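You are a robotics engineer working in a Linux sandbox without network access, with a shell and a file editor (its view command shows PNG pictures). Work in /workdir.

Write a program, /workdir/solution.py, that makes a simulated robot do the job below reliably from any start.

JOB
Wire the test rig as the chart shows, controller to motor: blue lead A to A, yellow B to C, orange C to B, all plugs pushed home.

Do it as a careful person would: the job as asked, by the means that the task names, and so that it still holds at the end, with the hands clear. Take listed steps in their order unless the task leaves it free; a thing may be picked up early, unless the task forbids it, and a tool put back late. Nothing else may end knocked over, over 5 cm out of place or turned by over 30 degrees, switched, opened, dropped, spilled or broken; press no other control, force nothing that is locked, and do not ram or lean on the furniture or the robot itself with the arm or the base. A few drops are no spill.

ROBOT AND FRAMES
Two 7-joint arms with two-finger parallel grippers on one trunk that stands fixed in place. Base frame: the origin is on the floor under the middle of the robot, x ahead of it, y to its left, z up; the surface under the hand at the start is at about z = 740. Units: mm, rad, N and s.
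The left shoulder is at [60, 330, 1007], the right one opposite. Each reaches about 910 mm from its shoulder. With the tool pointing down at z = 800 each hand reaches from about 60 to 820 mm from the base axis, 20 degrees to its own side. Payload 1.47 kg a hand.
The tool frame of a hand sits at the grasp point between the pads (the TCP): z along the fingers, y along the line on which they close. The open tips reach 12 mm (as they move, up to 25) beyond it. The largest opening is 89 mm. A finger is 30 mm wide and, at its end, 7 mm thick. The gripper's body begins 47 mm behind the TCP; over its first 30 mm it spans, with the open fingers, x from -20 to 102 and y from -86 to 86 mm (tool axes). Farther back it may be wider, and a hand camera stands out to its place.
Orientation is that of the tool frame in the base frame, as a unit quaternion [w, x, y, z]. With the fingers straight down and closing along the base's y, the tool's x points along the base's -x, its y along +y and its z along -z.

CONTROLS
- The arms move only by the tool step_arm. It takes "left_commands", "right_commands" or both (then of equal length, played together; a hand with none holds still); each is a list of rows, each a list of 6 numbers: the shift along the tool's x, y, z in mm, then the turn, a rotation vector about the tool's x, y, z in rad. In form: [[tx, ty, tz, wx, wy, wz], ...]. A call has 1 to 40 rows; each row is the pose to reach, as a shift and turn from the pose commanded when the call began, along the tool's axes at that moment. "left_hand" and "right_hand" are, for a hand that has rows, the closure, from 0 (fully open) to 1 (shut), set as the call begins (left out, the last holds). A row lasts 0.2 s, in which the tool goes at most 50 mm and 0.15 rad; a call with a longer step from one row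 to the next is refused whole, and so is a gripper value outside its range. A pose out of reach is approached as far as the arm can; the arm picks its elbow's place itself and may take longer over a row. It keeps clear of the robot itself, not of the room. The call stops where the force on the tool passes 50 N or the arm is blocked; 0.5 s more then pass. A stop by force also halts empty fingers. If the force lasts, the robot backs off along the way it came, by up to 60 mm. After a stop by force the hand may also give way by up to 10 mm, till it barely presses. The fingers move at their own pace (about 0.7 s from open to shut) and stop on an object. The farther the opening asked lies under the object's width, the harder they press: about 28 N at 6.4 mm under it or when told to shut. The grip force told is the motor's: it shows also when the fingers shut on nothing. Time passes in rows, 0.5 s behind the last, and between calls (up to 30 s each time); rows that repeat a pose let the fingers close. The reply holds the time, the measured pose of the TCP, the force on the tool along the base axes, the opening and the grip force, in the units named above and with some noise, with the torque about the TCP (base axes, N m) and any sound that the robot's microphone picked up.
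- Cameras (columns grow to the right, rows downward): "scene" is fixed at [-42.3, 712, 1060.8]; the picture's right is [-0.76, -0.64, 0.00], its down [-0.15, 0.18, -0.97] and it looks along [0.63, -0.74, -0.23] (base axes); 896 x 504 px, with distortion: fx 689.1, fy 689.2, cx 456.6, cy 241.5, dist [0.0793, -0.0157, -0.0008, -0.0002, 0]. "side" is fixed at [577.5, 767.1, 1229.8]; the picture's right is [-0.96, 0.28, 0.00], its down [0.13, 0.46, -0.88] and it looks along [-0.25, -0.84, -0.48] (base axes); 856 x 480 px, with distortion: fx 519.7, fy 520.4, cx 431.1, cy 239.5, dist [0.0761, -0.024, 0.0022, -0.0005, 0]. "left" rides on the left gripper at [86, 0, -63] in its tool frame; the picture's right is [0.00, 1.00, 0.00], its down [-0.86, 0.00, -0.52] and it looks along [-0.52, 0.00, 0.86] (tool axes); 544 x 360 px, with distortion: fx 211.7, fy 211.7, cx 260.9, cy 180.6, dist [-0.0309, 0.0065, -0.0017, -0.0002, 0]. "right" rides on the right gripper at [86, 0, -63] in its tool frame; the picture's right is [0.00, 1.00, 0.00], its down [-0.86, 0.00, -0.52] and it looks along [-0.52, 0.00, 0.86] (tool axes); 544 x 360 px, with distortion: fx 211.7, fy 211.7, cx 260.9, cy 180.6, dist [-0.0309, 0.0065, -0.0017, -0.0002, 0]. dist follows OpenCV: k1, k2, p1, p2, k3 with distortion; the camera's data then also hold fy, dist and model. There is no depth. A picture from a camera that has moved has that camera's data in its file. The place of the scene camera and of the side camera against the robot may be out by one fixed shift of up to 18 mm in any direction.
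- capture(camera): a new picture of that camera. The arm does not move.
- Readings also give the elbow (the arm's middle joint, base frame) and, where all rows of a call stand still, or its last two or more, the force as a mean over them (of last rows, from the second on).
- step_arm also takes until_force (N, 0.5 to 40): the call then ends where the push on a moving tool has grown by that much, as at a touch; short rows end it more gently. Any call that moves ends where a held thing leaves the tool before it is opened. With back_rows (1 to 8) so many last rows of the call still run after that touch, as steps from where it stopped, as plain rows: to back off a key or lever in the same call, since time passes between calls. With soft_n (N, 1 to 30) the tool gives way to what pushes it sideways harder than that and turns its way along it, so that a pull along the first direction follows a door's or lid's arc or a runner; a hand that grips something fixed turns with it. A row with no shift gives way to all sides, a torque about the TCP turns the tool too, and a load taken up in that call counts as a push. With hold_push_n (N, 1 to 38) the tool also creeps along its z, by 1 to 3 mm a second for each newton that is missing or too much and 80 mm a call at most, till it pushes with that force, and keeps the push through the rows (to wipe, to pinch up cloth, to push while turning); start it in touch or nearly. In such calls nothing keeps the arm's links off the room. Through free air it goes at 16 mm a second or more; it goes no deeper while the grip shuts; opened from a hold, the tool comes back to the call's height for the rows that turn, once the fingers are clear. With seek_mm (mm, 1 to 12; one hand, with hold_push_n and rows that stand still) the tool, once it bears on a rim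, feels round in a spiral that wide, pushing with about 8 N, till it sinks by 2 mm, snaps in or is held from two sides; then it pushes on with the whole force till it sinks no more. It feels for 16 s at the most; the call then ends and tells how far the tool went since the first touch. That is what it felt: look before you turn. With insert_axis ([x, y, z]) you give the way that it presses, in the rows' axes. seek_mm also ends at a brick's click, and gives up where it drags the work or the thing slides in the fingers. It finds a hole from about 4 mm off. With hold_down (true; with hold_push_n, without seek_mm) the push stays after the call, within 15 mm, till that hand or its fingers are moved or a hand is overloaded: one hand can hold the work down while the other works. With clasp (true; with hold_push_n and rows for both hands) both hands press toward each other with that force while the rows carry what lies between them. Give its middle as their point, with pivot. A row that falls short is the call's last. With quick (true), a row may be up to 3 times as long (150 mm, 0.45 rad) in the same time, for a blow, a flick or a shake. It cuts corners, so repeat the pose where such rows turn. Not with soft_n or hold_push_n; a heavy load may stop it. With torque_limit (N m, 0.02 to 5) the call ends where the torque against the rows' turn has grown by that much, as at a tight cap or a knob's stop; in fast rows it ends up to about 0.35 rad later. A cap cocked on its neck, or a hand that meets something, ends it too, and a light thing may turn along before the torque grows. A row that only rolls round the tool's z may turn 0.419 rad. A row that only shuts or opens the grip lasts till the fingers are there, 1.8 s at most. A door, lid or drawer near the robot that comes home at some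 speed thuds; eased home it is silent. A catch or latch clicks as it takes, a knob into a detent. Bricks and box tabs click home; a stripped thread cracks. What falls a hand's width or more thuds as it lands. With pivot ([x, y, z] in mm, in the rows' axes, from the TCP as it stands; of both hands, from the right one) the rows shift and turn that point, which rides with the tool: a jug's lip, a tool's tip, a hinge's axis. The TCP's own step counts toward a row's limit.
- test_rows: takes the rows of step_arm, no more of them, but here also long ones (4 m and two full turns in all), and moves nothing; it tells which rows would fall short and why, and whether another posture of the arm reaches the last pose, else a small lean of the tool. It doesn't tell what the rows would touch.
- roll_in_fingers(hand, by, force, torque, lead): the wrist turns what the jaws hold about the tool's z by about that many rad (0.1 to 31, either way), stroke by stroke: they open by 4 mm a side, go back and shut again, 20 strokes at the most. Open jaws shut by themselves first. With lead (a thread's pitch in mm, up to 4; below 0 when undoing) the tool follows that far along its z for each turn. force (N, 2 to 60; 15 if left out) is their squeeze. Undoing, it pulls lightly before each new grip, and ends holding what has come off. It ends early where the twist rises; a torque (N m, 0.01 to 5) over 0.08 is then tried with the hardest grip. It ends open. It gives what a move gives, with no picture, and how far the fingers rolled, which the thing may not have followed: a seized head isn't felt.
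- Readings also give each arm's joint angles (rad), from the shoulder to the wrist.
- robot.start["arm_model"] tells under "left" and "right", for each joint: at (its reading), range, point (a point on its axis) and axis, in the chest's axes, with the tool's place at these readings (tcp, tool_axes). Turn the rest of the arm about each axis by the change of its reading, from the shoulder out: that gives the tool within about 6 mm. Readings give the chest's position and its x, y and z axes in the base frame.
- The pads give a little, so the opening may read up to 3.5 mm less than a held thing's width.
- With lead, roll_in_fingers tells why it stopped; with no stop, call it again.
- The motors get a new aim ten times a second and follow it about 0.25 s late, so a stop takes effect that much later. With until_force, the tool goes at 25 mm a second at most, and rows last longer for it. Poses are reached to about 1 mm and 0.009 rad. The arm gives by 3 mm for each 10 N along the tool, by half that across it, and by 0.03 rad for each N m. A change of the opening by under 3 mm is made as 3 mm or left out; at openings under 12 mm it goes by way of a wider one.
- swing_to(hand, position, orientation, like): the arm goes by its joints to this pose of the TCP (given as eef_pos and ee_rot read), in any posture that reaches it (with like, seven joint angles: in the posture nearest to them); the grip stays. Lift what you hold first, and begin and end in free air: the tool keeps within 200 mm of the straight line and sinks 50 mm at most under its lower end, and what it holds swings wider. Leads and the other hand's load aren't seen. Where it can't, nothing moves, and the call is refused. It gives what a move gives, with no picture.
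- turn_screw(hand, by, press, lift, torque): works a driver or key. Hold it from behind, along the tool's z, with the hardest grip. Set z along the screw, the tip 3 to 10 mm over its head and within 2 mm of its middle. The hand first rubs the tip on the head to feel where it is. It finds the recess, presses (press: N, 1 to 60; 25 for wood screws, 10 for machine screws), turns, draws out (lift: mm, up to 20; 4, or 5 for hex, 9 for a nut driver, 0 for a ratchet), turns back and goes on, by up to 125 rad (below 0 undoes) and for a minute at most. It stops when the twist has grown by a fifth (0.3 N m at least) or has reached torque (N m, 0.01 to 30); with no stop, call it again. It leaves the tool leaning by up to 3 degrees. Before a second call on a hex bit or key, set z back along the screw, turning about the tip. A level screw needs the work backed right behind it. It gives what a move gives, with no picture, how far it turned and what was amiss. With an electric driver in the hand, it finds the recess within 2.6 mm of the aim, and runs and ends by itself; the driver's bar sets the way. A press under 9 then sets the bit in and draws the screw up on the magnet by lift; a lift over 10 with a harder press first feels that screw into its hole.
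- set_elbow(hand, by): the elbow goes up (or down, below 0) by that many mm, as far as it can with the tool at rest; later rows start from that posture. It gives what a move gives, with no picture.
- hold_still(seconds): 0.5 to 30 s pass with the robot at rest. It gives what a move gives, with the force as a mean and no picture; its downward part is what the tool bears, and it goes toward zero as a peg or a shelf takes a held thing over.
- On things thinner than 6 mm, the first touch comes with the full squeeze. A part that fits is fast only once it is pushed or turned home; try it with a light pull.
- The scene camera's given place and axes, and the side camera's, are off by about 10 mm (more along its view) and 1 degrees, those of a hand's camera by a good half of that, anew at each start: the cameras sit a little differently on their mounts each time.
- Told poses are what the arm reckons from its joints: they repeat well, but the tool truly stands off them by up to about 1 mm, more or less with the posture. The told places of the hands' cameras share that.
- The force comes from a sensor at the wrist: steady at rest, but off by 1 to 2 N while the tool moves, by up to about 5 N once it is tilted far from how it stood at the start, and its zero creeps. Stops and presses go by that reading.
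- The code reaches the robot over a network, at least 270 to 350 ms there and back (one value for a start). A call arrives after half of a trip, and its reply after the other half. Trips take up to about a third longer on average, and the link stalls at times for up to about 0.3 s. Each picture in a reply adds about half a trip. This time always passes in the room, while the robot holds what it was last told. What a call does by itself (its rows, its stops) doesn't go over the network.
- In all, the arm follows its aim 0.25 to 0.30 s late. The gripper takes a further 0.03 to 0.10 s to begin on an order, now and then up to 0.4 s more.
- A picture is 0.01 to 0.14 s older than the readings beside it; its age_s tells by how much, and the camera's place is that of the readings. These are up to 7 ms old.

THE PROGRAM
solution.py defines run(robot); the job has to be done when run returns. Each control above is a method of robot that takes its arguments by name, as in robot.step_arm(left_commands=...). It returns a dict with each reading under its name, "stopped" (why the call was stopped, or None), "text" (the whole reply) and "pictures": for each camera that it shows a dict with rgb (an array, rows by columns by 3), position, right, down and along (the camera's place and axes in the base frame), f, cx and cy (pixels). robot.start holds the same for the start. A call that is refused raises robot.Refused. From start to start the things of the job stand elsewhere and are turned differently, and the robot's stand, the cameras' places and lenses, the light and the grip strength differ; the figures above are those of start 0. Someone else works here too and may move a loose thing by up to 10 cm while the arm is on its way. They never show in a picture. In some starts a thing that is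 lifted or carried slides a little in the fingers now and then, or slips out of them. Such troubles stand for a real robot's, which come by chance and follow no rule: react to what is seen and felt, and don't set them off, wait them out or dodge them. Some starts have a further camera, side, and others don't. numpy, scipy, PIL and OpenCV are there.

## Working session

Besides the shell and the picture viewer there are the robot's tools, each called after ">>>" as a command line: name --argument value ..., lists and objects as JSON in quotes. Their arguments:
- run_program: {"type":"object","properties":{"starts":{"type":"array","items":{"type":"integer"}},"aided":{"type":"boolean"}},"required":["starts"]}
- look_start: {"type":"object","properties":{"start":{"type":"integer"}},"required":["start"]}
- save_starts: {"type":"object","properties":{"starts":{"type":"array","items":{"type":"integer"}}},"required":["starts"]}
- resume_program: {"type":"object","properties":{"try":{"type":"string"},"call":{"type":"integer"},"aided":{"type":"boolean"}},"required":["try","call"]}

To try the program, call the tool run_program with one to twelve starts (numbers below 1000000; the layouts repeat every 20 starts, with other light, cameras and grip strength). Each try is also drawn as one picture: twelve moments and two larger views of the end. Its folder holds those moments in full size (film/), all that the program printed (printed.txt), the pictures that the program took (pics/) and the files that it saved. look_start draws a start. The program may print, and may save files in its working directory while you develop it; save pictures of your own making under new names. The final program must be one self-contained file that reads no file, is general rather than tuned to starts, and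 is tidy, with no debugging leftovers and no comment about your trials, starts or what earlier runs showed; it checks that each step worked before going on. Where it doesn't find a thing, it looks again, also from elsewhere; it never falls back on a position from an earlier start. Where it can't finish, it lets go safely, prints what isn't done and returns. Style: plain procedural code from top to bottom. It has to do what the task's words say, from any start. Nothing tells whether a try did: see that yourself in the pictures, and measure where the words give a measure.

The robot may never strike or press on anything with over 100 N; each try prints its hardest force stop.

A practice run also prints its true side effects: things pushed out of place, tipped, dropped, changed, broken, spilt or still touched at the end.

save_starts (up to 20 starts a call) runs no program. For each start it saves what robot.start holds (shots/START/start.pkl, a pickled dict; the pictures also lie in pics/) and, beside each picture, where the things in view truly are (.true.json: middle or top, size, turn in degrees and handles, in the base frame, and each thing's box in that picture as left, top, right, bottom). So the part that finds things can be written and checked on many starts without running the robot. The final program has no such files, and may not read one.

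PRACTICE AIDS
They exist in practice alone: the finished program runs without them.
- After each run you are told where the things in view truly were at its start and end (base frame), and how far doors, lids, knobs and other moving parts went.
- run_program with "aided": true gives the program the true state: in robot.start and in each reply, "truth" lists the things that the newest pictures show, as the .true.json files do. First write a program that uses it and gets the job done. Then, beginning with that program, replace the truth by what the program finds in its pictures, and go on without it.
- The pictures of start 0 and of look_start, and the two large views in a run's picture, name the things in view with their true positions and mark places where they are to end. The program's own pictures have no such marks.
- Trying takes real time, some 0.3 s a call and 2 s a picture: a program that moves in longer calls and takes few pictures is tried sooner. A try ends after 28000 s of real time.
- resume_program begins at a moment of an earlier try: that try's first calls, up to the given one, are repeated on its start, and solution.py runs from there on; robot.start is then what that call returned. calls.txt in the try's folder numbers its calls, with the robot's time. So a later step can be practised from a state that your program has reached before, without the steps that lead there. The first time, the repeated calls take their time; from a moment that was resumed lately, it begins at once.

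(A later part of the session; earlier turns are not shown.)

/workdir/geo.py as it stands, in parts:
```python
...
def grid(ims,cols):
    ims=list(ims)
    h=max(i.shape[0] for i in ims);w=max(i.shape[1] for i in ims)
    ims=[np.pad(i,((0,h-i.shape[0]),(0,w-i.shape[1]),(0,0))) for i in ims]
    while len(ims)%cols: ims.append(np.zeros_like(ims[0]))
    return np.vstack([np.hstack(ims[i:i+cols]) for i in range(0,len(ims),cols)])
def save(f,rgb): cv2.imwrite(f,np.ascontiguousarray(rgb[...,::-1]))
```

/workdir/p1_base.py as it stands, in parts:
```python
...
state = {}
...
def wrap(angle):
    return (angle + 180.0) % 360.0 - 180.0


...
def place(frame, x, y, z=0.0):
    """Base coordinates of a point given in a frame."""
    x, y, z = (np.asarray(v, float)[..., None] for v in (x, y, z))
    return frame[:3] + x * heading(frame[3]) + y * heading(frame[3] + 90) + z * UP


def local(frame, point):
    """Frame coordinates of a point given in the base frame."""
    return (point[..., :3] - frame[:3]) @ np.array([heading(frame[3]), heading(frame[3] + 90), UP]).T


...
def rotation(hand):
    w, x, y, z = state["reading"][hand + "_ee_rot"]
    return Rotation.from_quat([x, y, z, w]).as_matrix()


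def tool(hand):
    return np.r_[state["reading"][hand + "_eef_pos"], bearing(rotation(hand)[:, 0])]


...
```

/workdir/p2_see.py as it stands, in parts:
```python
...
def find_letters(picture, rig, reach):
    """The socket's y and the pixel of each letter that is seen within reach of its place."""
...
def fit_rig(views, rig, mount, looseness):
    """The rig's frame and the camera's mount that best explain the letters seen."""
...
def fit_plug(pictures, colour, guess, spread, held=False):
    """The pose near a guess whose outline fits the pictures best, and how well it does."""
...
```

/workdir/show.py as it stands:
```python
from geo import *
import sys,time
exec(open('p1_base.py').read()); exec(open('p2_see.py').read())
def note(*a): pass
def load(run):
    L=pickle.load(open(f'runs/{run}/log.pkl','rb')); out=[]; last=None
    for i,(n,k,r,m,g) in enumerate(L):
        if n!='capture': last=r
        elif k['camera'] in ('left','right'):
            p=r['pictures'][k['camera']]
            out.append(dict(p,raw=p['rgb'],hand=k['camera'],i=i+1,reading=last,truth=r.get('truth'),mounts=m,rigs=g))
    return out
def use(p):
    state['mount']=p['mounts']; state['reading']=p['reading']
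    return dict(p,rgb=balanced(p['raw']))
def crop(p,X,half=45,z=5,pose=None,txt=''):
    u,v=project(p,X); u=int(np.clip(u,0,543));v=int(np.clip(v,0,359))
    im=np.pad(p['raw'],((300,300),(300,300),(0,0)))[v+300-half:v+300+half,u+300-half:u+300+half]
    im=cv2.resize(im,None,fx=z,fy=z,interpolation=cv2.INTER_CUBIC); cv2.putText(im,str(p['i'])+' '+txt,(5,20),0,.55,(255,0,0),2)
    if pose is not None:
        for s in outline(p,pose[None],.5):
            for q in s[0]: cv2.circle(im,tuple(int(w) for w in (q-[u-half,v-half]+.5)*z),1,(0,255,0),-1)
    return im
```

```bash
cd /workdir && cat > t8.py <<'E'
from show import *
def dump(run,a,b,h='left',y=100):
    L=pickle.load(open(f'runs/{run}/log.pkl','rb'))
    for i in range(a,b):
        n,k,r,m,g=L[i-1]
        if n=='capture':
            if r.get('truth'): print(i,'  truth',[(local(g,np.array(t['centre']))-[0,y,0],round(wrap(t['yaw']+90-g[3]),1),t['tilt']-90) for t in r['truth'] if 'bullet' in t['name'] and t['centre'][2]>765])
            continue
        state['reading']=r; T=tool(h); R=rotation(h); z=np.r_[0,0,0,g[3]]
        print(i,local(g,T)-[0,y,0],'yaw %.2f pitch %.2f roll %.2f'%(T[3]-g[3],np.degrees(R[2,0]),np.degrees(R[2,1])),'F',local(z,np.array(r[h+'_ft_force'])).round(1),'M',local(z,np.array(r[h+'_torque'])),r.get('heard') or '')
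if __name__=='__main__':
    dump('007_start0',46,73); print(); dump('007_start2',47,60)
    ims=[]
    for run in ('007_start0','007_start10','007_start2'):
        P=[p for p in load(run) if 55<p['i']<130]
        for p in P[:3]:
            p=use(p); state['rig']=p['rigs']; L=find_letters(p,p['rigs'],14); rig=fit_rig([(p,L)],p['rigs'],p['mounts']['left'],1e-4)[0]
            q,m=fit_plug([p],'blue',np.r_[place(rig,-15,100),rig[3]],[3,1,0.7,2,2])
            ims.append(crop(p,place(rig,-18,100),45,4,q,'%.1f'%local(rig,q)[0]))
    save('v/a.png',grid(ims,3))
E
python t8.py
```

```text
46 [-35.24   1.    35.35] yaw -0.21 pitch 0.00 roll 0.00 F [-0.1 -0.2 -0.2] M [ 0.04 -0.02  0.01] 
47 [-34.5    0.35  17.45] yaw 0.25 pitch 0.00 roll 0.00 F [ 0.  -0.2  0. ] M [0.02 0.02 0.01] 
48 [-30.41   0.6   17.95] yaw 0.25 pitch 0.00 roll 0.00 F [-0.1 -0.1 -0.1] M [0.01 0.   0.01] 
49 [-24.46  -0.05  18.55] yaw 0.60 pitch -0.82 roll -0.67 F [ 0.2 -0.5 -0.9] M [ 0.04  0.01 -0.01] 
50 [-24.36  -0.04  18.65] yaw 0.60 pitch -1.05 roll -0.78 F [-5.9  0.8  3.2] M [0.06 0.01 0.04] 
51 [-24.26  -0.03  18.75] yaw 0.61 pitch -1.29 roll -1.00 F [-11.9   2.    5.9] M [0.08 0.04 0.06] 
52 [-23.95  -0.12  18.75] yaw 0.61 pitch -1.40 roll -1.00 F [-15.1   2.4   7. ] M [0.09 0.07 0.09] 
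53 [-23.56   0.01  18.45] yaw 0.50 pitch -1.63 roll -1.10 F [-17.2   2.7   7.8] M [0.11 0.11 0.1 ] 
54 [-23.47   0.11  18.35] yaw 0.38 pitch -1.75 roll -1.10 F [-18.7   2.1   8.4] M [0.08 0.16 0.09] 
55 [-23.26   0.03  18.05] yaw 0.38 pitch -1.86 roll -1.10 F [-20.5   2.1   9. ] M [0.11 0.22 0.09] 
56 [-23.16   0.03  17.45] yaw 0.50 pitch -2.10 roll -1.21 F [-21.3   3.    8.8] M [0.12 0.25 0.11] 
57 [-22.96   0.04  17.15] yaw 0.39 pitch -2.33 roll -1.20 F [-23.3   3.3   9.6] M [0.12 0.31 0.12] 
58 [-22.15  -0.21  16.95] yaw 0.39 pitch -2.56 roll -1.31 F [-25.6   3.8  10.3] M [0.1  0.38 0.16] 
59 [-22.05  -0.1   16.75] yaw 0.28 pitch -2.67 roll -1.19 F [-26.9   2.9  10.3] M [0.1  0.43 0.13] 
60 [-20.37   0.2   16.15] yaw 0.17 pitch -2.90 roll -1.29 F [-26.3   3.4   9.6] M [0.12 0.56 0.08] 
61 [-20.37   0.2   16.15] yaw 0.28 pitch -2.90 roll -1.29 F [-28.5   4.4  11.2] M [0.12 0.54 0.11] 
62 [-17.99   0.65  16.05] yaw 0.17 pitch -2.90 roll -1.29 F [-24.8   4.2   7.5] M [0.1  0.55 0.05] 
63 [-16.61   1.03  15.75] yaw 0.28 pitch -2.79 roll -1.30 F [-24.5   3.8   7.4] M [0.13 0.5  0.07] 
64 [-15.6    0.89  15.55] yaw 0.28 pitch -2.79 roll -1.30 F [-25.6   3.9   7.8] M [0.13 0.49 0.08] 
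65 [-13.42   1.22  15.45] yaw 0.29 pitch -2.90 roll -1.41 F [-25.    5.4   7.7] M [0.12 0.52 0.05] 
66 [-13.62   1.21  15.55] yaw 0.49 pitch -2.09 roll -0.86 F [-6.1  1.5 -1.2] M [0.03 0.48 0.01] 
67 [-13.62   1.21  15.55] yaw 0.50 pitch -2.32 roll -0.97 F [-0.1 -0.1 -0.2] M [ 0.02 -0.01  0.02] 
68 [-10.35   0.31  72.55] yaw 0.60 pitch -0.82 roll -0.55 F [ 0.  -0.1  0. ] M [0.01 0.01 0.02] 
69 [-71.77   0.4   70.65] yaw 0.14 pitch -0.11 roll 0.12 F [-0.1 -0.3 -0.1] M [0.05 0.   0.01] 
70   truth [(array([-10.8 ,   1.08,  -1.35]), np.float64(0.5), 3)]
71 [-24.89  -0.27  54.84] yaw -0.02 pitch -0.01 roll -0.23 F [-0.1 -0.2 -0.2] M [ 0.03 -0.01  0.02] 
72 [-25.08  -0.29  17.54] yaw -0.02 pitch -0.01 roll -0.23 F [ 0.  -0.2  0. ] M [0.04 0.   0.02] 

47 [-36.     0.2   17.88] yaw -0.36 pitch -0.22 roll 0.35 F [-0.2  0.2 -0.3] M [-0.04 -0.02  0.  ] 
48 [-31.76  -0.21  16.88] yaw -0.36 pitch -0.56 roll 0.37 F [-0.8  0.  -0.3] M [-0.03 -0.06  0.  ] 
49 [-25.33  -0.36  20.58] yaw 0.68 pitch -1.51 roll -0.53 F [-1.2  0.7 -0.3] M [-0.06 -0.01  0.  ] 
50 [-25.23  -0.35  20.68] yaw 0.57 pitch -1.85 roll -0.63 F [-6.7  1.6  3.1] M [-0.06 -0.    0.03] 
51 [-24.44  -0.3   20.68] yaw 0.57 pitch -1.97 roll -0.63 F [-11.4   2.6   4.9] M [-0.01  0.02  0.07] 
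52 [-23.84  -0.25  20.48] yaw 0.58 pitch -2.09 roll -0.85 F [-13.6   3.9   6.3] M [0.01 0.04 0.1 ] 
53 [-20.54  -0.12  20.58] yaw 0.57 pitch -1.86 roll -0.75 F [-9.6  2.3  3.9] M [0.03 0.01 0.06] snap
54 [-20.65  -0.03  20.38] yaw 0.57 pitch -1.62 roll -0.52 F [-3.3 -0.1  0.1] M [ 0.   -0.07 -0.01] 
55 [-19.73  -0.17  19.98] yaw 0.57 pitch -1.62 roll -0.52 F [-0.1  0.5 -0.1] M [-0.07 -0.02  0.  ] 
56 [-20.06   0.21  70.18] yaw 0.57 pitch -1.62 roll -0.52 F [-0.2  0.3 -0.2] M [-0.07 -0.03  0.  ] 
57 [-71.34  -0.47  70.08] yaw 0.10 pitch 0.23 roll -0.01 F [-0.1  0.5 -0.2] M [-0.08 -0.02 -0.01] 
58   truth [(array([-14.16,   1.83,  -0.12]), np.float64(1.0), -1)]
59 [-23.77   0.18  53.94] yaw 0.10 pitch 0.11 roll -0.00 F [-0.2  0.1 -0.2] M [-0.03 -0.04  0.  ] 
```

View /workdir/v/a.png

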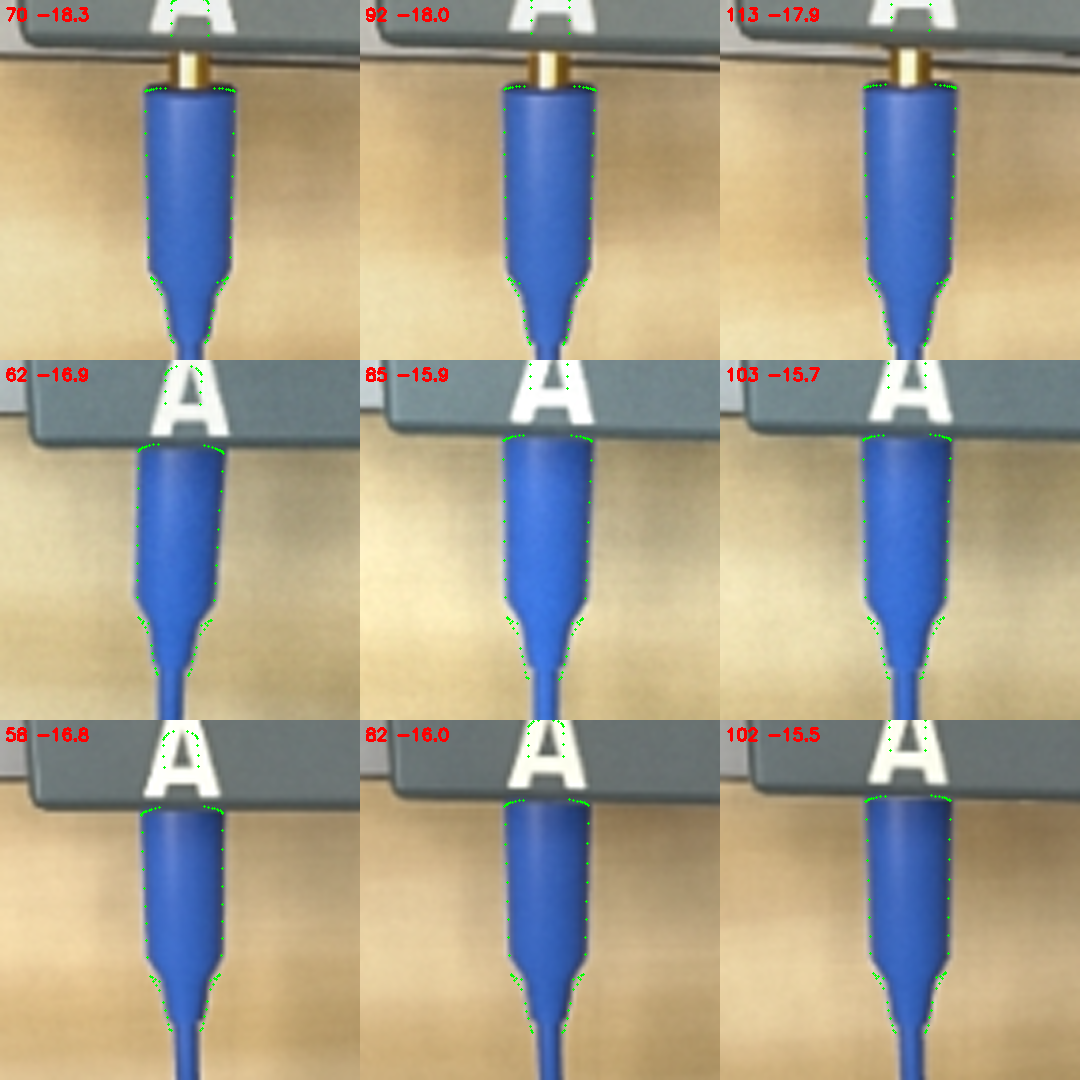

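```bash
cd /workdir; cat mk.sh; wc -l p1_base.py p2_see.py p3_act.py dbg.py; cat p1_base.py
```

```text
cd /workdir; cat p1_base.py p2_see.py p3_act.py dbg.py > solution.py; python -c "import solution"
  125 p1_base.py
  245 p2_see.py
  287 p3_act.py
   43 dbg.py
  700 total
"""Wire the motor test rig: blue A to A, yellow B to C, orange C to B.

Lengths are in mm and angles in degrees. A frame is [x, y, z, yaw]. The rig's frame lies
midway between its two socket rows, x pointing into the sockets. A plug's pose is
[x, y, z, yaw, pitch] of its middle, x pointing along the pin.
"""
import cv2
import numpy as np
from scipy.optimize import least_squares
from scipy.spatial.transform import Rotation

LEADS = {"blue": ("controller A", "motor A"), "yellow": ("controller B", "motor C"),
         "orange": ("controller C", "motor B")}
TABLE_Z = 740.0
SOCKET_Z = TABLE_Z + 36.0
SOCKET_Y = {"controller A": 100, "controller B": 72, "controller C": 44,
            "motor A": -44, "motor B": -72, "motor C": -100}
LETTER_X, LETTER_Z = 6.3, 20.0
STROKES = {
    "A": [(-37, 54), (-5, -52), (5, -52), (37, 54), (29, 28), (-29, 28)],
    "B": [(-31, -1), (15, -1), (29, -13), (29, -33), (13, -45), (-31, -45), (-31, 45), (15, 45),
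          (31, 32), (31, 12), (15, -1)],
    "C": [(31, -26), (22, -40), (0, -46), (-22, -40), (-31, -22), (-31, 22), (-22, 40), (0, 46),
          (22, 40), (31, 26)]}
PIN_TIP = 23.3
HOME_X = -13.0
GRIP_X, GRIP_Z = 6.5, 20.0
REACH = 700.0
HUE = {"blue": 221, "yellow": 45, "orange": 19}
WOOD = np.array([222.0, 194.0, 149.0], np.float32)
SIDE = {"left": 1, "right": -1}
UP = np.array([0.0, 0.0, 1.0])
state = {}


# Geometry

def wrap(angle):
    return (angle + 180.0) % 360.0 - 180.0


def heading(yaw, pitch=0.0):
    yaw, pitch = np.broadcast_arrays(np.radians(yaw), np.radians(pitch))
    return np.stack([np.cos(yaw) * np.cos(pitch), np.sin(yaw) * np.cos(pitch), np.sin(pitch)], -1)


def bearing(v):
    return np.degrees(np.arctan2(v[1], v[0]))


def place(frame, x, y, z=0.0):
    """Base coordinates of a point given in a frame."""
    x, y, z = (np.asarray(v, float)[..., None] for v in (x, y, z))
    return frame[:3] + x * heading(frame[3]) + y * heading(frame[3] + 90) + z * UP


def local(frame, point):
    """Frame coordinates of a point given in the base frame."""
    return (point[..., :3] - frame[:3]) @ np.array([heading(frame[3]), heading(frame[3] + 90), UP]).T


# Arms

def tool_axes(yaw):
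    """Fingers straight down, with the hand's camera standing out toward yaw."""
    return np.array([heading(yaw), heading(yaw - 90), -UP]).T


def rotation(hand):
    w, x, y, z = state["reading"][hand + "_ee_rot"]
    return Rotation.from_quat([x, y, z, w]).as_matrix()


def tool(hand):
    return np.r_[state["reading"][hand + "_eef_pos"], bearing(rotation(hand)[:, 0])]


def azimuth(hand, point):
    return bearing(np.asarray(point[:2]) - [60.0, 330.0 * SIDE[hand]])


def step(robot, hand, rows, gap=None, **options):
    options[hand + "_commands"] = [[float(v) for v in row] for row in rows]
    if gap is not None:
        options[hand + "_hand"] = 1.0 - gap / 89.0
    state["reading"] = robot.step_arm(**options)
    state["snapped"] |= "snap" in str(state["reading"].get("heard"))
    return state["reading"]


def move(robot, hand, target, yaw, stride=35.0, **options):
    """Go straight to a pose, turning the way round that the wrist allows. False if stopped."""
    for _ in range(6):
        here, axes = tool(hand), rotation(hand)
        wrist = SIDE[hand] * np.degrees(state["reading"][hand + "_joint angles"][6])
        sweep = azimuth(hand, target) - azimuth(hand, here)
        turn = wrap(wrist + yaw - here[3] - sweep) - wrist + sweep
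        way = np.asarray(target, float) - here[:3]
        count = int(max(1, np.ceil(np.linalg.norm(way) / stride), np.ceil(abs(turn) / 7.0)))
        parts = np.arange(1, min(count, 24) + 1) / count
        rows = [np.r_[axes.T @ way * t, Rotation.from_matrix(axes.T @ tool_axes(here[3] + t * turn)).as_rotvec()]
                for t in parts]
        if step(robot, hand, rows + rows[-1:], **options)["stopped"]:
            return False
        if parts[-1] == 1:
            break
    return True


def shift(robot, hand, way, stride=35.0, rest=1, **options):
    way = rotation(hand).T @ np.asarray(way, float)
    count = int(np.clip(np.ceil(np.linalg.norm(way) / stride), 1, 40 - rest))
    rows = [np.r_[way * k / count, 0, 0, 0] for k in range(1, count + 1)]
    return step(robot, hand, rows + rows[-1:] * rest, **options)


def swing(robot, hand, target, yaw):
    """Go to a pose with the arm in one upright plane, so that the elbow stays tucked in."""
    side, toward = SIDE[hand], azimuth(hand, target)
    x, y, z, w = Rotation.from_matrix(tool_axes(yaw)).as_quat()
    like = [-side * np.radians(toward), 0, 0, 2.2, 0, 0.9, side * np.radians(wrap(yaw - toward))]
    state["reading"] = robot.swing_to(hand=hand, position=[float(v) for v in target],
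                                      orientation=[float(v) for v in (w, x, y, z)], like=[float(v) for v in like])
```

```bash
cd /workdir; cat p2_see.py
```

```text
# Pictures

def balanced(rgb):
    """The picture with the colour cast taken out, judged by the wooden top."""
    rgb = rgb.astype(np.float32)
    hue, saturation, value = cv2.split(cv2.cvtColor(rgb, cv2.COLOR_RGB2HSV))
    wood = (np.abs(hue - 40) < 18) & (np.abs(saturation - 0.37) < 0.2) & (value > 80)
    return rgb * WOOD / np.median(rgb[wood], 0) if wood.mean() > 0.03 else rgb


def look(robot, hand):
    picture = robot.capture(camera=hand)["pictures"][hand]
    return dict(picture, hand=hand, rgb=balanced(picture["rgb"]))


def camera(picture, mount=None):
    """Place and axes of a hand's camera, corrected by how it sits on its mount."""
    mount = state["mount"][picture["hand"]] if mount is None else mount
    axes = np.array([picture["right"], picture["down"], picture["along"]], float).T
    return picture["position"] + axes @ mount[:3], axes @ Rotation.from_rotvec(np.radians(mount[3:])).as_matrix()


def project(picture, points, mount=None):
    eye, axes = camera(picture, mount)
    seen = (points - eye) @ axes
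    x, y = (np.clip(seen[..., k] / np.maximum(seen[..., 2], 1.0), -3, 3) for k in (0, 1))
    r = x * x + y * y
    k1, k2, p1, p2, k3 = picture["dist"]
    radial = 1 + r * (k1 + r * (k2 + r * k3))
    u = (x * radial + 2 * p1 * x * y + p2 * (r + 2 * x * x)) * picture["f"] + picture["cx"]
    v = (y * radial + 2 * p2 * x * y + p1 * (r + 2 * y * y)) * picture["fy"] + picture["cy"]
    return np.stack([u, v], -1)


def sample(image, pixels):
    return cv2.remap(image, pixels.astype(np.float32), None, cv2.INTER_LINEAR)


def plan_grid(half_x, half_y, grain):
    """Coordinates of a top view, with x growing upward and y to the left."""
    nx, ny = int(round(half_x / grain)), int(round(half_y / grain))
    return -grain * np.mgrid[-nx:nx + 1, -ny:ny + 1]


# Finding the rig by the letters that stand over its sockets

def letter_scores(top, letter, grain):
    glyph = np.zeros((161, 201), np.float32)
    cv2.polylines(glyph, [np.array(STROKES[letter], np.int32) + (100, 80)], False, 1.0, 20)
    glyph[:25] = glyph[-25:] = 0
    xs, ys = plan_grid(6, 8, grain)
    pattern = sample(cv2.GaussianBlur(glyph, (0, 0), 3 + 4 * grain), np.stack([100 - 10 * ys, 80 - 10 * xs], -1))
    grit = np.float32(6) * (np.indices(top.shape).sum(0) % 2).astype(np.float32)
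    scores = cv2.matchTemplate(top + grit, pattern, cv2.TM_CCOEFF_NORMED)
    return np.pad(scores, [(n // 2, n // 2) for n in pattern.shape])


def search_rig(picture, middle):
    """The rig's frame where all six letters match best, or None."""
    best, rig = 0.55, None
    xs, ys = plan_grid(160, 280, 1.0)
    grey = picture["rgb"].min(2)
    for z in SOCKET_Z + np.array([-8, 0, 8]):
        for yaw in middle[3] + np.arange(-40, 41, 4):
            frame = np.r_[middle[:2], z, yaw]
            top = sample(grey, project(picture, place(frame, xs + LETTER_X, ys, LETTER_Z)))
            scores = {k: cv2.dilate(letter_scores(top, k, 1.0), np.ones((5, 3), np.uint8)) for k in STROKES}
            total = cv2.blur(sum(np.roll(scores[name[-1]], y, 1) for name, y in SOCKET_Y.items()) / 6, (3, 3))
            if total.max() > best:
                best, rig = total.max(), np.r_[place(frame, xs.flat[total.argmax()], ys.flat[total.argmax()]), yaw]
    note("search", best, rig)
    return rig


def find_letters(picture, rig, reach):
    """The socket's y and the pixel of each letter that is seen within reach of its place."""
    found = []
    xs, ys = plan_grid(reach + 6, reach + 8, 0.25)
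    for name, y in SOCKET_Y.items():
        top = sample(picture["rgb"].min(2), project(picture, place(rig, xs + LETTER_X, ys + y, LETTER_Z)))
        scores = letter_scores(top, name[-1], 0.25)
        i, j = np.unravel_index(scores.argmax(), scores.shape)
        if scores[i, j] > 0.8 and max(abs(xs[i, j]), abs(ys[i, j])) < reach:
            dx, dy = (0.125 * (c - a) / (a - 2 * b + c - 1e-9) for a, b, c in (scores[i - 1:i + 2, j], scores[i, j - 1:j + 2]))
            found.append((y, project(picture, place(rig, xs[i, j] + dx + LETTER_X, ys[i, j] + dy + y, LETTER_Z)), scores[i, j]))
    return found


def fit_rig(views, rig, mount, looseness):
    """The rig's frame and the camera's mount that best explain the letters seen."""
    def misfit(v):
        terms = [(v[4:7] - mount[:3]) / (25 * looseness), (v[7:] - mount[3:]) / (2.5 * looseness), [v[2] - SOCKET_Z]]
        terms += [project(picture, place(v, LETTER_X, y, LETTER_Z), v[4:]) - pixel
                  for picture, letters in views for y, pixel, _ in letters]
        return np.concatenate(terms)
    fit = least_squares(misfit, np.r_[rig, mount], loss="soft_l1", f_scale=0.5)
    return fit.x[:4], fit.x[4:], np.sqrt(np.mean(fit.fun[7:] ** 2))


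# Finding plugs

def tint(picture, colour):
    hue, saturation, value = cv2.split(cv2.cvtColor(picture["rgb"], cv2.COLOR_RGB2HSV))
    return (np.clip(2 - np.abs(wrap(hue - HUE[colour])) / 7, 0, 1) * np.clip((saturation - 0.42) / 0.16, 0, 1)
            * (value > 25)).astype(np.float32)


def spot_plugs(picture, colour):
    """Score and rough frame of each plug of this colour, taken to lie on the table."""
    eye = camera(picture)[0]
    middle, reach = np.r_[eye[:2], TABLE_Z + 10, 0], 1.3 * (eye[2] - TABLE_Z)
    xs, ys = plan_grid(reach + 40, reach + 40, 1.5)
    top = sample(tint(picture, colour), project(picture, place(middle, xs, ys)))
    u, v = plan_grid(39, 39, 1.5)
    yaws, scores = np.arange(-180, 180, 10), []
    for yaw in yaws:
        along, across, _ = np.moveaxis(local(np.r_[0, 0, 0, yaw], np.stack([u, v, 0 * u], -1)), -1, 0)
        across = np.abs(across)
        radius = np.interp(along, [-23, -17, -13, 12, 13], [2.2, 4.2, 6.2, 6.2, 2.5])
        parts = [(0.85, (across < radius - 0.7) & (along > -20) & (along < 11)),
                 (0.15, (across < 2) & (along > -32) & (along < -20)),
                 (-0.8, (across > radius + 3) & (across < radius + 7) & (along > -30) & (along < 23)),
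                 (-0.4, (across < 4) & (along > 27) & (along < 38))]
        scores.append(cv2.filter2D(top, -1, sum(weight * part / part.sum() for weight, part in parts)))
    best = np.max(scores, 0) * (np.hypot(xs, ys) < reach)
    peaks = np.argwhere((best == cv2.dilate(best, np.ones((15, 15), np.uint8))) & (best > 0.6))
    peaks = sorted(peaks, key=lambda peak: -best[tuple(peak)])[:6]
    return [(best[i, j], np.r_[place(middle, xs[i, j], ys[i, j]), yaws[np.argmax([s[i, j] for s in scores])]])
            for i, j in peaks]


# Stretches of a plug's outline from tip to tail, each from a first to a last value of: place along the
# plug, radius, how far round the rim it lies, and slope of the surface; then the number of samples.
OUTLINE = [((23.3, 2.4, 1, 0), (22.4, 2.5, 0, 0), 5), ((22.4, 2.5, 0, 0), (18, 2.5, 0, 0), 3),
           ((12, 6.2, 0.87, 0), (12, 6.2, 0, 0), 10), ((11, 6.2, 0, 0), (-12, 6.2, 0, 0), 8),
           ((-13, 6.2, -0.3, 0), (-13, 6.2, -0.8, 0), 4), ((-13, 6.2, 0, -0.57), (-16.5, 4.2, 0, -0.57), 4),
           ((-18, 3.9, 0, -0.2), (-23.5, 2.9, 0, -0.2), 4), ((-23.5, 2.9, -0.1, 0), (-23.5, 2.9, -0.6, 0), 2)]


def outline(picture, poses, offset):
    """Pixels along both sides of the outline, for many poses of a plug at once."""
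    rows = np.vstack([np.array(a) + np.outer((np.arange(n) + offset) / n, np.subtract(b, a)) for a, b, n in OUTLINE])
    along, radius, rim, slope = rows.T
    axis = heading(poses[:, 3], poses[:, 4])[:, None]
    points = poses[:, None, :3] + along[:, None] * axis
    sight = points - camera(picture)[0]
    across = np.cross(axis, sight) + 1e-9
    lean = (sight * axis).sum(-1) / np.linalg.norm(across, axis=-1)
    across /= np.linalg.norm(across, axis=-1, keepdims=True)
    k = np.clip(rim + slope * np.abs(lean), -0.8, 1)
    points += (radius * k * np.sign(lean))[..., None] * np.cross(axis, across)
    width = (radius * np.sqrt(1 - k * k))[..., None] * across
    return project(picture, points + width), project(picture, points - width)


def paleness(picture, colour, held):
    """An image that is low on a plug and its gold pin, and about 1 higher beside them."""
    if not held:
        return 1 - np.maximum(tint(picture, colour), tint(picture, "yellow"))
    least = picture["rgb"].min(2)
    for other in {"blue", "orange"} - {colour}:
        least = np.maximum(least, 80 * tint(picture, other))
    return 2 * least / (cv2.blur(cv2.dilate(least, np.ones((9, 9), np.uint8)), (15, 15)) + 50)


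def outline_match(picture, pale, poses, reach):
    """How clearly the picture turns pale across the outline, from 0 to 1."""
    pale = cv2.GaussianBlur(pale, (0, 0), 0.5 * reach)
    total = 0
    for sign, a, b in zip((1, -1), outline(picture, poses, 0.5), outline(picture, poses, 0.6)):
        normal = (b - a)[..., ::-1] * [-sign, sign]
        normal *= reach / (np.linalg.norm(normal, axis=-1, keepdims=True) + 1e-9)
        rise = sample(pale, a + normal) - sample(pale, a - normal)
        total += np.tanh(2 * np.maximum(rise, 0)).mean(1) / 2
    return total


def fit_plug(pictures, colour, guess, spread, held=False):
    """The pose near a guess whose outline fits the pictures best, and how well it does."""
    random = np.random.default_rng(0)
    views = [(picture, paleness(picture, colour, held)) for picture in pictures]
    mean, covariance = np.zeros(5), np.eye(5)
    for reach in (4, 3, 3, 2.5, 2, 2, 1.5, 1.5, 1.2, 1.2, 1, 1):
        draws = random.multivariate_normal(mean, covariance, 800)
        offsets = draws * spread
        poses = np.c_[place(guess, *offsets.T[:3]), guess[3] + offsets[:, 3], offsets[:, 4]]
        match = np.mean([outline_match(picture, pale, poses, reach) for picture, pale in views], 0)
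        best = np.argsort(match - 0.004 * (draws ** 2).sum(1))[-50:]
        mean, covariance = draws[best].mean(0), 1.5 * np.cov(draws[best].T)
    return poses[best].mean(0), match[best].mean()


def free_plugs(picture, colour):
    """Poses of the plugs of this colour that lie loose in the picture, the clearest first."""
    rig, found = state["rig"], []
    seated = [project(picture, place(rig, np.arange(-35, 0, 5), SOCKET_Y[name])) for name in state["wired"]
              if state["wired"][name] == colour]
    for score, frame in spot_plugs(picture, colour):
        x, y, _ = local(rig, frame)
        pixel = project(picture, frame[:3])
        if (x > 0 and abs(y) < 130) or (x > 150 and abs(y) < 230) or any(np.linalg.norm(s - pixel, axis=1).min() < 8 for s in seated):
            continue
        pose, match = fit_plug([picture], colour, frame, [3, 3, 2, 6, 3])
        if score + match > 1.2:
            found.append((score + match, pose))
    note("free", colour, [(round(float(s), 2), local(rig, p).round()) for s, p in found])
    return sorted(found, key=lambda item: -item[0])




def held_plug(picture, colour, hand, reach=None):
    """Where the pin's tip is in the frame of the hand, the plug's pitch, and how well it was seen."""
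    x, spread = (GRIP_X, [3, 1, 1.2, 2, 10]) if reach is None else (reach - PIN_TIP, [0.4, 1, 3, 2, 10])
    pose, match = fit_plug([picture], colour, np.r_[place(hand, x, 0, -GRIP_Z), hand[3]], spread, held=True)
    check_hand(picture["hand"], hand, pose, match)
    return local(hand, pose[:3] + PIN_TIP * heading(pose[3], pose[4])), pose[4], match


def seat_gap(picture, colour, name):
    """How far a plug of this colour stands out from home in a socket; None if there is none."""
    rig, y = state["rig"], SOCKET_Y[name]
    barrel = place(rig, *np.mgrid[-24:-10, y - 3:y + 4])
    if sample(tint(picture, colour), project(picture, barrel)).mean() < 0.6:
        return None
    pose, match = fit_plug([picture], colour, np.r_[place(rig, HOME_X - 2, y), rig[3]], [3, 1, 0.7, 2, 2])
    note("seat", name, local(rig, pose) - [HOME_X, y, 0], "match", match)
    return HOME_X - local(rig, pose)[0]


def clear_spot(picture, y):
    """The place in front of the rig, near y, where no lead or board lies under the fingers."""
    xs, ys = plan_grid(130, 200, 2.0)
    hue, saturation, _ = cv2.split(cv2.cvtColor(picture["rgb"], cv2.COLOR_RGB2HSV))
    taken = np.max([tint(picture, colour) for colour in HUE] + [(np.abs(hue - 195) < 20) & (saturation > 0.3)], 0)
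    inside = np.ones_like(taken)
    clutter = 0
    for z in (TABLE_Z - SOCKET_Z + 3, -10):
        pixels = project(picture, place(state["rig"], xs, ys, z))
        clutter += cv2.blur(sample(taken, pixels) + 1 - sample(inside, pixels), (27, 23))
    cost = np.where((xs < -45) & (xs > -100) & (np.abs(ys) < 160), np.hypot(xs + 45, ys - y) + 1500 * clutter, np.inf)
    note("spot", xs.flat[cost.argmin()], ys.flat[cost.argmin()], clutter.flat[cost.argmin()])
    return place(state["rig"], xs.flat[cost.argmin()], ys.flat[cost.argmin()], TABLE_Z + 6 - SOCKET_Z)
```

```bash
cd /workdir; cat p3_act.py; cat dbg.py
```

```text
# Steps of the job

def span(hand, point):
    return np.linalg.norm(point[:2] - [60.0, 330.0 * SIDE[hand]])


def holding(hand):
    return 10.0 < state["reading"][hand + "_finger_gap"] < 15.0


def rise(robot, hand, z):
    if tool(hand)[2] < z - 1:
        shift(robot, hand, UP * (z - tool(hand)[2]), stride=20)


def travel(robot, hand, target, yaw, **options):
    rise(robot, hand, min(target[2], SOCKET_Z + 70))
    return move(robot, hand, target, yaw, **options)


def park(robot, hand):
    travel(robot, hand, np.array([340.0, 370.0 * SIDE[hand], TABLE_Z + 200]), 0.0, gap=29)


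def switch_to(robot, hand):
    """Only one hand at a time works at the rig."""
    if state["hand"] not in (hand, None):
        park(robot, state["hand"])
    state["hand"] = hand


def calibrate(robot, hand):
    """Look at the rig's letters from several poses, to place both the rig and the hand's camera."""
    switch_to(robot, hand)
    side, views, error = SIDE[hand], [], np.inf
    for x, y, z, turn in ((0, 0, 130, 0), (-10, 0, 110, -50), (-10, 0, 110, 100), (-85, 30, 110, 0),
                          (-30, -70, 70, 0), (-30, 70, 70, 0)):
        rig = state["rig"]
        travel(robot, hand, place(rig, x, y * side, z), rig[3] + turn * side, gap=89)
        picture = look(robot, hand)
        letters = find_letters(picture, rig, 9) if views else []
        if len(letters) < 3:
            rig, views = search_rig(picture, rig), []
            if rig is None:
                return False
            letters = find_letters(picture, rig, 6)
        views.append((picture, letters))
        state["rig"], state["mount"][hand], error = fit_rig(views, rig, np.zeros(6), 1.0)
    note("cal", hand, [len(v[1]) for v in views], state["rig"], state["mount"][hand], error)
    return len(views) > 4 and error < 1


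def track_rig(picture, reach=9):
    """Bring the rig's frame up to date from a picture. False if the rig is not where it was."""
    letters = find_letters(picture, state["rig"], reach)
    if len(letters) < 3:
        note("rig lost", len(letters))
        return False
    rig, _, error = fit_rig([(picture, letters)], state["rig"], state["mount"][picture["hand"]], 1e-4)
    if np.linalg.norm(rig - state["rig"]) > 1 or error > 0.3:
        note("rig", len(letters), local(state["rig"], rig), rig[3] - state["rig"][3], error)
    if error < 1:
        state["rig"] = rig
    return error < 1


def find_rig_again(robot, hand):
    for x, y in ((-40, 0), (20, 0), (-40, 80), (-40, -80), (-110, 0)):
        travel(robot, hand, place(state["rig"], x, y, 140), state["rig"][3])
        picture = look(robot, hand)
        rig = search_rig(picture, state["rig"])
        if rig is not None:
            state["rig"] = rig
            if track_rig(picture):
                return True
    return False


def find_plug(robot, colour, hint):
    """Look for the lead's loose plugs, first near the hint, and give the one nearest to the rig."""
    rig = state["rig"]
    views = [(30, 300, 130), (30, -300, 130), (-70, 0, 130), (-70, 190, 130), (-70, -190, 130),
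             (-170, 0, 200), (80, 290, 300), (80, -290, 300)]
    for x, y, z in ([] if hint is None else [(hint[0] - 20, hint[1], 130)]) + views:
        target = place(rig, x, y, z)
        hand = state["hand"] if abs(y) < 150 and span(state["hand"], target) < REACH else min(SIDE, key=lambda h: span(h, target))
        switch_to(robot, hand)
        travel(robot, hand, target, rig[3], gap=29)
        found = free_plugs(look(robot, hand), colour)
        if found:
            clear = [pose for score, pose in found if score > found[0][0] - 0.25]
            return min(clear, key=lambda pose: abs(local(rig, pose)[1]))
    return None


def pick_up(robot, hand, colour, plug):
    """Take a loose plug by its barrel, with the pin toward the hand's camera."""
    for _ in range(4):
        travel(robot, hand, place(plug, -70, 0, 95), plug[3], gap=29)
        above = look(robot, hand)
        near = [pose for _, pose in free_plugs(above, colour)]
        if not near:
            return False
        aimed, plug = plug, min(near, key=lambda pose: np.linalg.norm(pose[:2] - plug[:2]))
        if np.linalg.norm(plug[:2] - aimed[:2]) > 20 or abs(wrap(plug[3] - aimed[3])) > 25:
            continue
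        move(robot, hand, place(plug, -GRIP_X, 0, 62), plug[3])
        close = look(robot, hand)
        plug, match = fit_plug([above, close], colour, plug, [3, 2, 4, 3, 3])
        check_table(colour, plug, match)
        if match > 0.45:
            break
    else:
        return False
    if move(robot, hand, place(plug, -GRIP_X, 0, GRIP_Z + 7), plug[3], until_force=6):
        shift(robot, hand, -UP * 16, stride=1.5, until_force=4)
    note("touch", local(plug, tool(hand)))
    if local(plug, tool(hand))[2] > GRIP_Z + 5:
        return False
    shift(robot, hand, UP * 0.8)
    shift(robot, hand, [0, 0, 0], rest=3, gap=0)
    return holding(hand)


def let_go(robot, hand, gap):
    shift(robot, hand, [0, 0, 0], rest=2, gap=gap)
    rise(robot, hand, SOCKET_Z + 70)


def lay_down(robot, hand):
    """Put the held plug on a clear part of the table in front of the rig."""
    rig = state["rig"]
    x, y, _ = local(rig, tool(hand))
    move(robot, hand, place(rig, min(x, -60), y, local(rig, tool(hand))[2]), rig[3], stride=20)
    rise(robot, hand, SOCKET_Z + 60)
    spot = clear_spot(look(robot, hand), y) - GRIP_X * heading(rig[3])
    if holding(hand):
        move(robot, hand, np.r_[spot[:2], SOCKET_Z + 60], rig[3], stride=20)
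        move(robot, hand, spot + UP * (GRIP_Z + 25), rig[3], stride=15)
        shift(robot, hand, -UP * 28, stride=2, until_force=5)
        note("laid", tool(hand)[2] - spot[2])
    let_go(robot, hand, 26)


def carry(robot, hand, name):
    """Bring the held plug in front of its socket, and give a picture of both; None if that fails."""
    rise(robot, hand, SOCKET_Z + 60)
    for _ in range(3):
        rig, y = state["rig"], SOCKET_Y[name]
        aside = local(rig, tool(hand))[1]
        stops = [place(rig, -60, np.sign(aside) * 160, 60)] * int(abs(aside) > 170) + [place(rig, -60, y, 60)]
        for stop in stops:
            if not holding(hand) or span(hand, stop) > REACH:
                return None
            move(robot, hand, stop, rig[3], stride=20)
        if holding(hand) and track_rig(look(robot, hand)):
            move(robot, hand, place(state["rig"], -54, y, GRIP_Z), state["rig"][3], stride=20)
            picture = look(robot, hand)
            return picture if track_rig(picture) and holding(hand) else None
        if not holding(hand) or not find_rig_again(robot, hand):
            return None
    return None


def pin_depth(hand, tip):
    return local(state["rig"], place(tool(hand), *tip))[0]


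def start_pin(robot, hand, colour, name, picture):
    """Set the pin into the socket's mouth. Gives the tip's place in the hand, or None if it is not in."""
    rig, y, seen_from = state["rig"], SOCKET_Y[name], tool(hand)
    tip, pitch, _ = held_plug(picture, colour, seen_from)
    if pitch > 11 or pitch < -11:
        return None
    # A touch on the bare face above the socket tells how far the pin truly reaches.
    move(robot, hand, place(rig, -7 - tip[0], y - tip[1], 13 - tip[2]), rig[3], until_force=8)
    if not shift(robot, hand, heading(rig[3]) * 16, stride=1, until_force=3.5)["stopped"] or not holding(hand):
        return None
    reach = -local(rig, tool(hand))[0]
    note("reach", reach - tip[0])
    shift(robot, hand, heading(rig[3]) * -5)
    tip, pitch, _ = held_plug(picture, colour, seen_from, reach)
    if abs(pitch) > 8:
        return None
    move(robot, hand, place(rig, -4 - tip[0], y - tip[1], -tip[2]), rig[3])
    shift(robot, hand, heading(rig[3]) * 13, stride=1, until_force=5)
    note("probe", local(rig, place(tool(hand), *tip)) - [0, y, 0])
    if pin_depth(hand, tip) < 3 and holding(hand):
        step(robot, hand, [[0] * 6] * 3, hold_push_n=9, seek_mm=5, insert_axis=[1, 0, 0])
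        note("SEEK", local(rig, place(tool(hand), *tip)) - [0, y, 0])
    return tip if pin_depth(hand, tip) > 3 and holding(hand) else None


def push_home(robot, hand, tip):
    """Push a little harder at a time till the plug snaps in, then take the push off."""
    inward = heading(state["rig"][3])
    rest = inward @ state["reading"][hand + "_ft_force"]
    log = []
    for _ in range(16):
        push = -inward @ state["reading"][hand + "_ft_force"]
        log.append("%.1f:%.0f" % (pin_depth(hand, tip), push))
        if state["snapped"] or push > 40 or pin_depth(hand, tip) > 15 or not holding(hand):
            break
        shift(robot, hand, inward * (3.0 if push < 7 else 1.3), rest=2)
    note("PUSH", " ".join(log), state["snapped"], state["reading"][hand + "_ft_force"])
    shift(robot, hand, -inward * 0.35 * max(push, 0))


def inspect(robot, hand, colour, name):
    """Look down on a socket, and give how far its plug stands out from home; None if it is empty."""
    for _ in range(2):
        travel(robot, hand, place(state["rig"], -72, SOCKET_Y[name], 70), state["rig"][3], gap=29)
        picture = look(robot, hand)
        if track_rig(picture, 14):
            return seat_gap(picture, colour, name)
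        find_rig_again(robot, hand)
    return None


def secure(robot, hand, colour, name):
    """See that a plug is home in the socket, and push it again if it only hangs there."""
    for _ in range(4):
        gap = inspect(robot, hand, colour, name)
        if gap is None or gap < (2.5 if state["snapped"] else 1.2):
            return gap is not None
        rig = state["rig"]
        move(robot, hand, place(rig, HOME_X - gap - GRIP_X, SOCKET_Y[name], 55), rig[3], gap=20)
        state["snapped"] = False
        if move(robot, hand, place(rig, HOME_X - gap - GRIP_X, SOCKET_Y[name], GRIP_Z - 2), rig[3], until_force=6):
            shift(robot, hand, [0, 0, 0], rest=3, gap=0)
            push_home(robot, hand, [GRIP_X + PIN_TIP, 0, 0])
        let_go(robot, hand, 20)
    return False


def wire_lead(robot, colour):
    """Plug in the lead's loose ends, the socket on the lead's own side first."""
    hint = None
    for _ in range(16):
        open_ends = [name for name in LEADS[colour] if name not in state["wired"]]
        plug = find_plug(robot, colour, hint) if open_ends else None
        if plug is None:
            return
        hint = local(state["rig"], plug)
        name = min(open_ends, key=lambda end: abs(SOCKET_Y[end] - hint[1]))
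        socket = place(state["rig"], -20, SOCKET_Y[name])
        hand = min(SIDE, key=lambda h: max(span(h, plug), span(h, socket)) - 60 * (h == state["hand"]))
        switch_to(robot, hand)
        note("==", colour, name, hand)
        if not pick_up(robot, hand, colour, plug):
            note("MISSED")
            let_go(robot, hand, 29)
            continue
        state["snapped"] = False
        picture = carry(robot, hand, name)
        tip = None if picture is None else start_pin(robot, hand, colour, name, picture)
        if tip is not None:
            push_home(robot, hand, tip)
        hint = local(state["rig"], tool(hand))
        if tip is None and holding(hand):
            note("REGRASP")
            lay_down(robot, hand)
            hint = local(state["rig"], tool(hand))
            continue
        if tip is None:
            note("DROPPED")
        let_go(robot, hand, 20)
        if picture is not None and secure(robot, hand, colour, name):
            state["wired"][name] = colour
            hint = (-70, np.sign(SOCKET_Y[name]) * 190)


def run(robot):
    state.update(reading=robot.start, mount={hand: np.zeros(6) for hand in SIDE}, wired={}, hand=None, snapped=False)
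    for hand in SIDE:
        picture = robot.start["pictures"][hand]
        state["rig"] = search_rig(dict(picture, hand=hand, rgb=balanced(picture["rgb"])), np.array([520.0, 0.0, 0.0, 0.0]))
        if state["rig"] is not None:
            break
    for hand in SIDE:
        swing(robot, hand, [360, 350 * SIDE[hand], 980], 0)
    for hand in ("right", "left"):
        assert any(calibrate(robot, hand) for _ in range(3))
    for colour in LEADS:
        wire_lead(robot, colour)
    switch_to(robot, None)
    note("RESULT", state["wired"])

import pickle, time, traceback
np.set_printoptions(precision=2, suppress=True, linewidth=220)
def note(*a):
    print("%6.1f" % state["reading"]["time_s"], *[round(float(v), 2) if isinstance(v, (float, np.floating)) else v for v in a])
def true_plug(point):
    plugs = [t for t in SPY[0].truth or [] if "bullet" in t["name"]]
    return min(plugs, key=lambda t: np.linalg.norm(t["centre"] - point[:3])) if plugs else None
def check_table(colour, plug, match):
    t = true_plug(plug)
    note("table", colour, "at", local(state["rig"], plug), "yaw", wrap(plug[3] - state["rig"][3]), "pitch", plug[4], "match", match, *([] if t is None else ["| TRUE off", local(plug, np.array(t["centre"])), wrap(t["yaw"] + 90 - plug[3]), t["tilt"] - 90]))
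def check_hand(hand, T, plug, match):
    t = true_plug(plug)
    note("hand", hand, local(T, plug), "pitch", plug[4], "match", match, "gap", state["reading"][hand + "_finger_gap"], *([] if t is None else ["| TRUE", local(T, np.array(t["centre"])), t["tilt"] - 90]))
SPY = [None]
class Spy:
    def __init__(self, robot):
        self.robot, self.start, self.Refused, self.log, self.truth = robot, robot.start, robot.Refused, [], None
    def __getattr__(self, name):
        def call(**kw):
            r = getattr(self.robot, name)(**kw)
            if name != "test_rows":
                self.log.append((name, kw, dict(r), {h: m.copy() for h, m in state.get("mount", {}).items()}, state.get("rig")))
            if name == "capture": self.truth = r.get("truth")
            odd = [l for l in r["text"].split("\n") if not l.startswith(("left_", "right_", "chest", "time_s", "taken", "left joints", "right joints", "stops so far"))]
            odd = [l for l in odd if "as much as was asked" not in l]
            if odd and name != "test_rows": print("   [%d %s t=%s] %s" % (len(self.log), name, r.get("time_s"), odd))
            return r
        return call
main_run = run
def run(robot):
    spy = Spy(robot)
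    state.clear()
    SPY[0] = spy
    try:
        main_run(spy)
    except Exception:
        print(traceback.format_exc())
    finally:
        el = np.array([r[2]["right_elbow"] + r[2]["left_elbow"] for r in spy.log[1:] if "right_elbow" in r[2]] or [[0] * 6])
        print("calls", len(spy.log), "min right elbow y", el[:, 1].min(), "max left elbow y", el[:, 4].max())
        pickle.dump(spy.log, open("log.pkl", "wb"))
        for k in range(40): print("." * 40)
```

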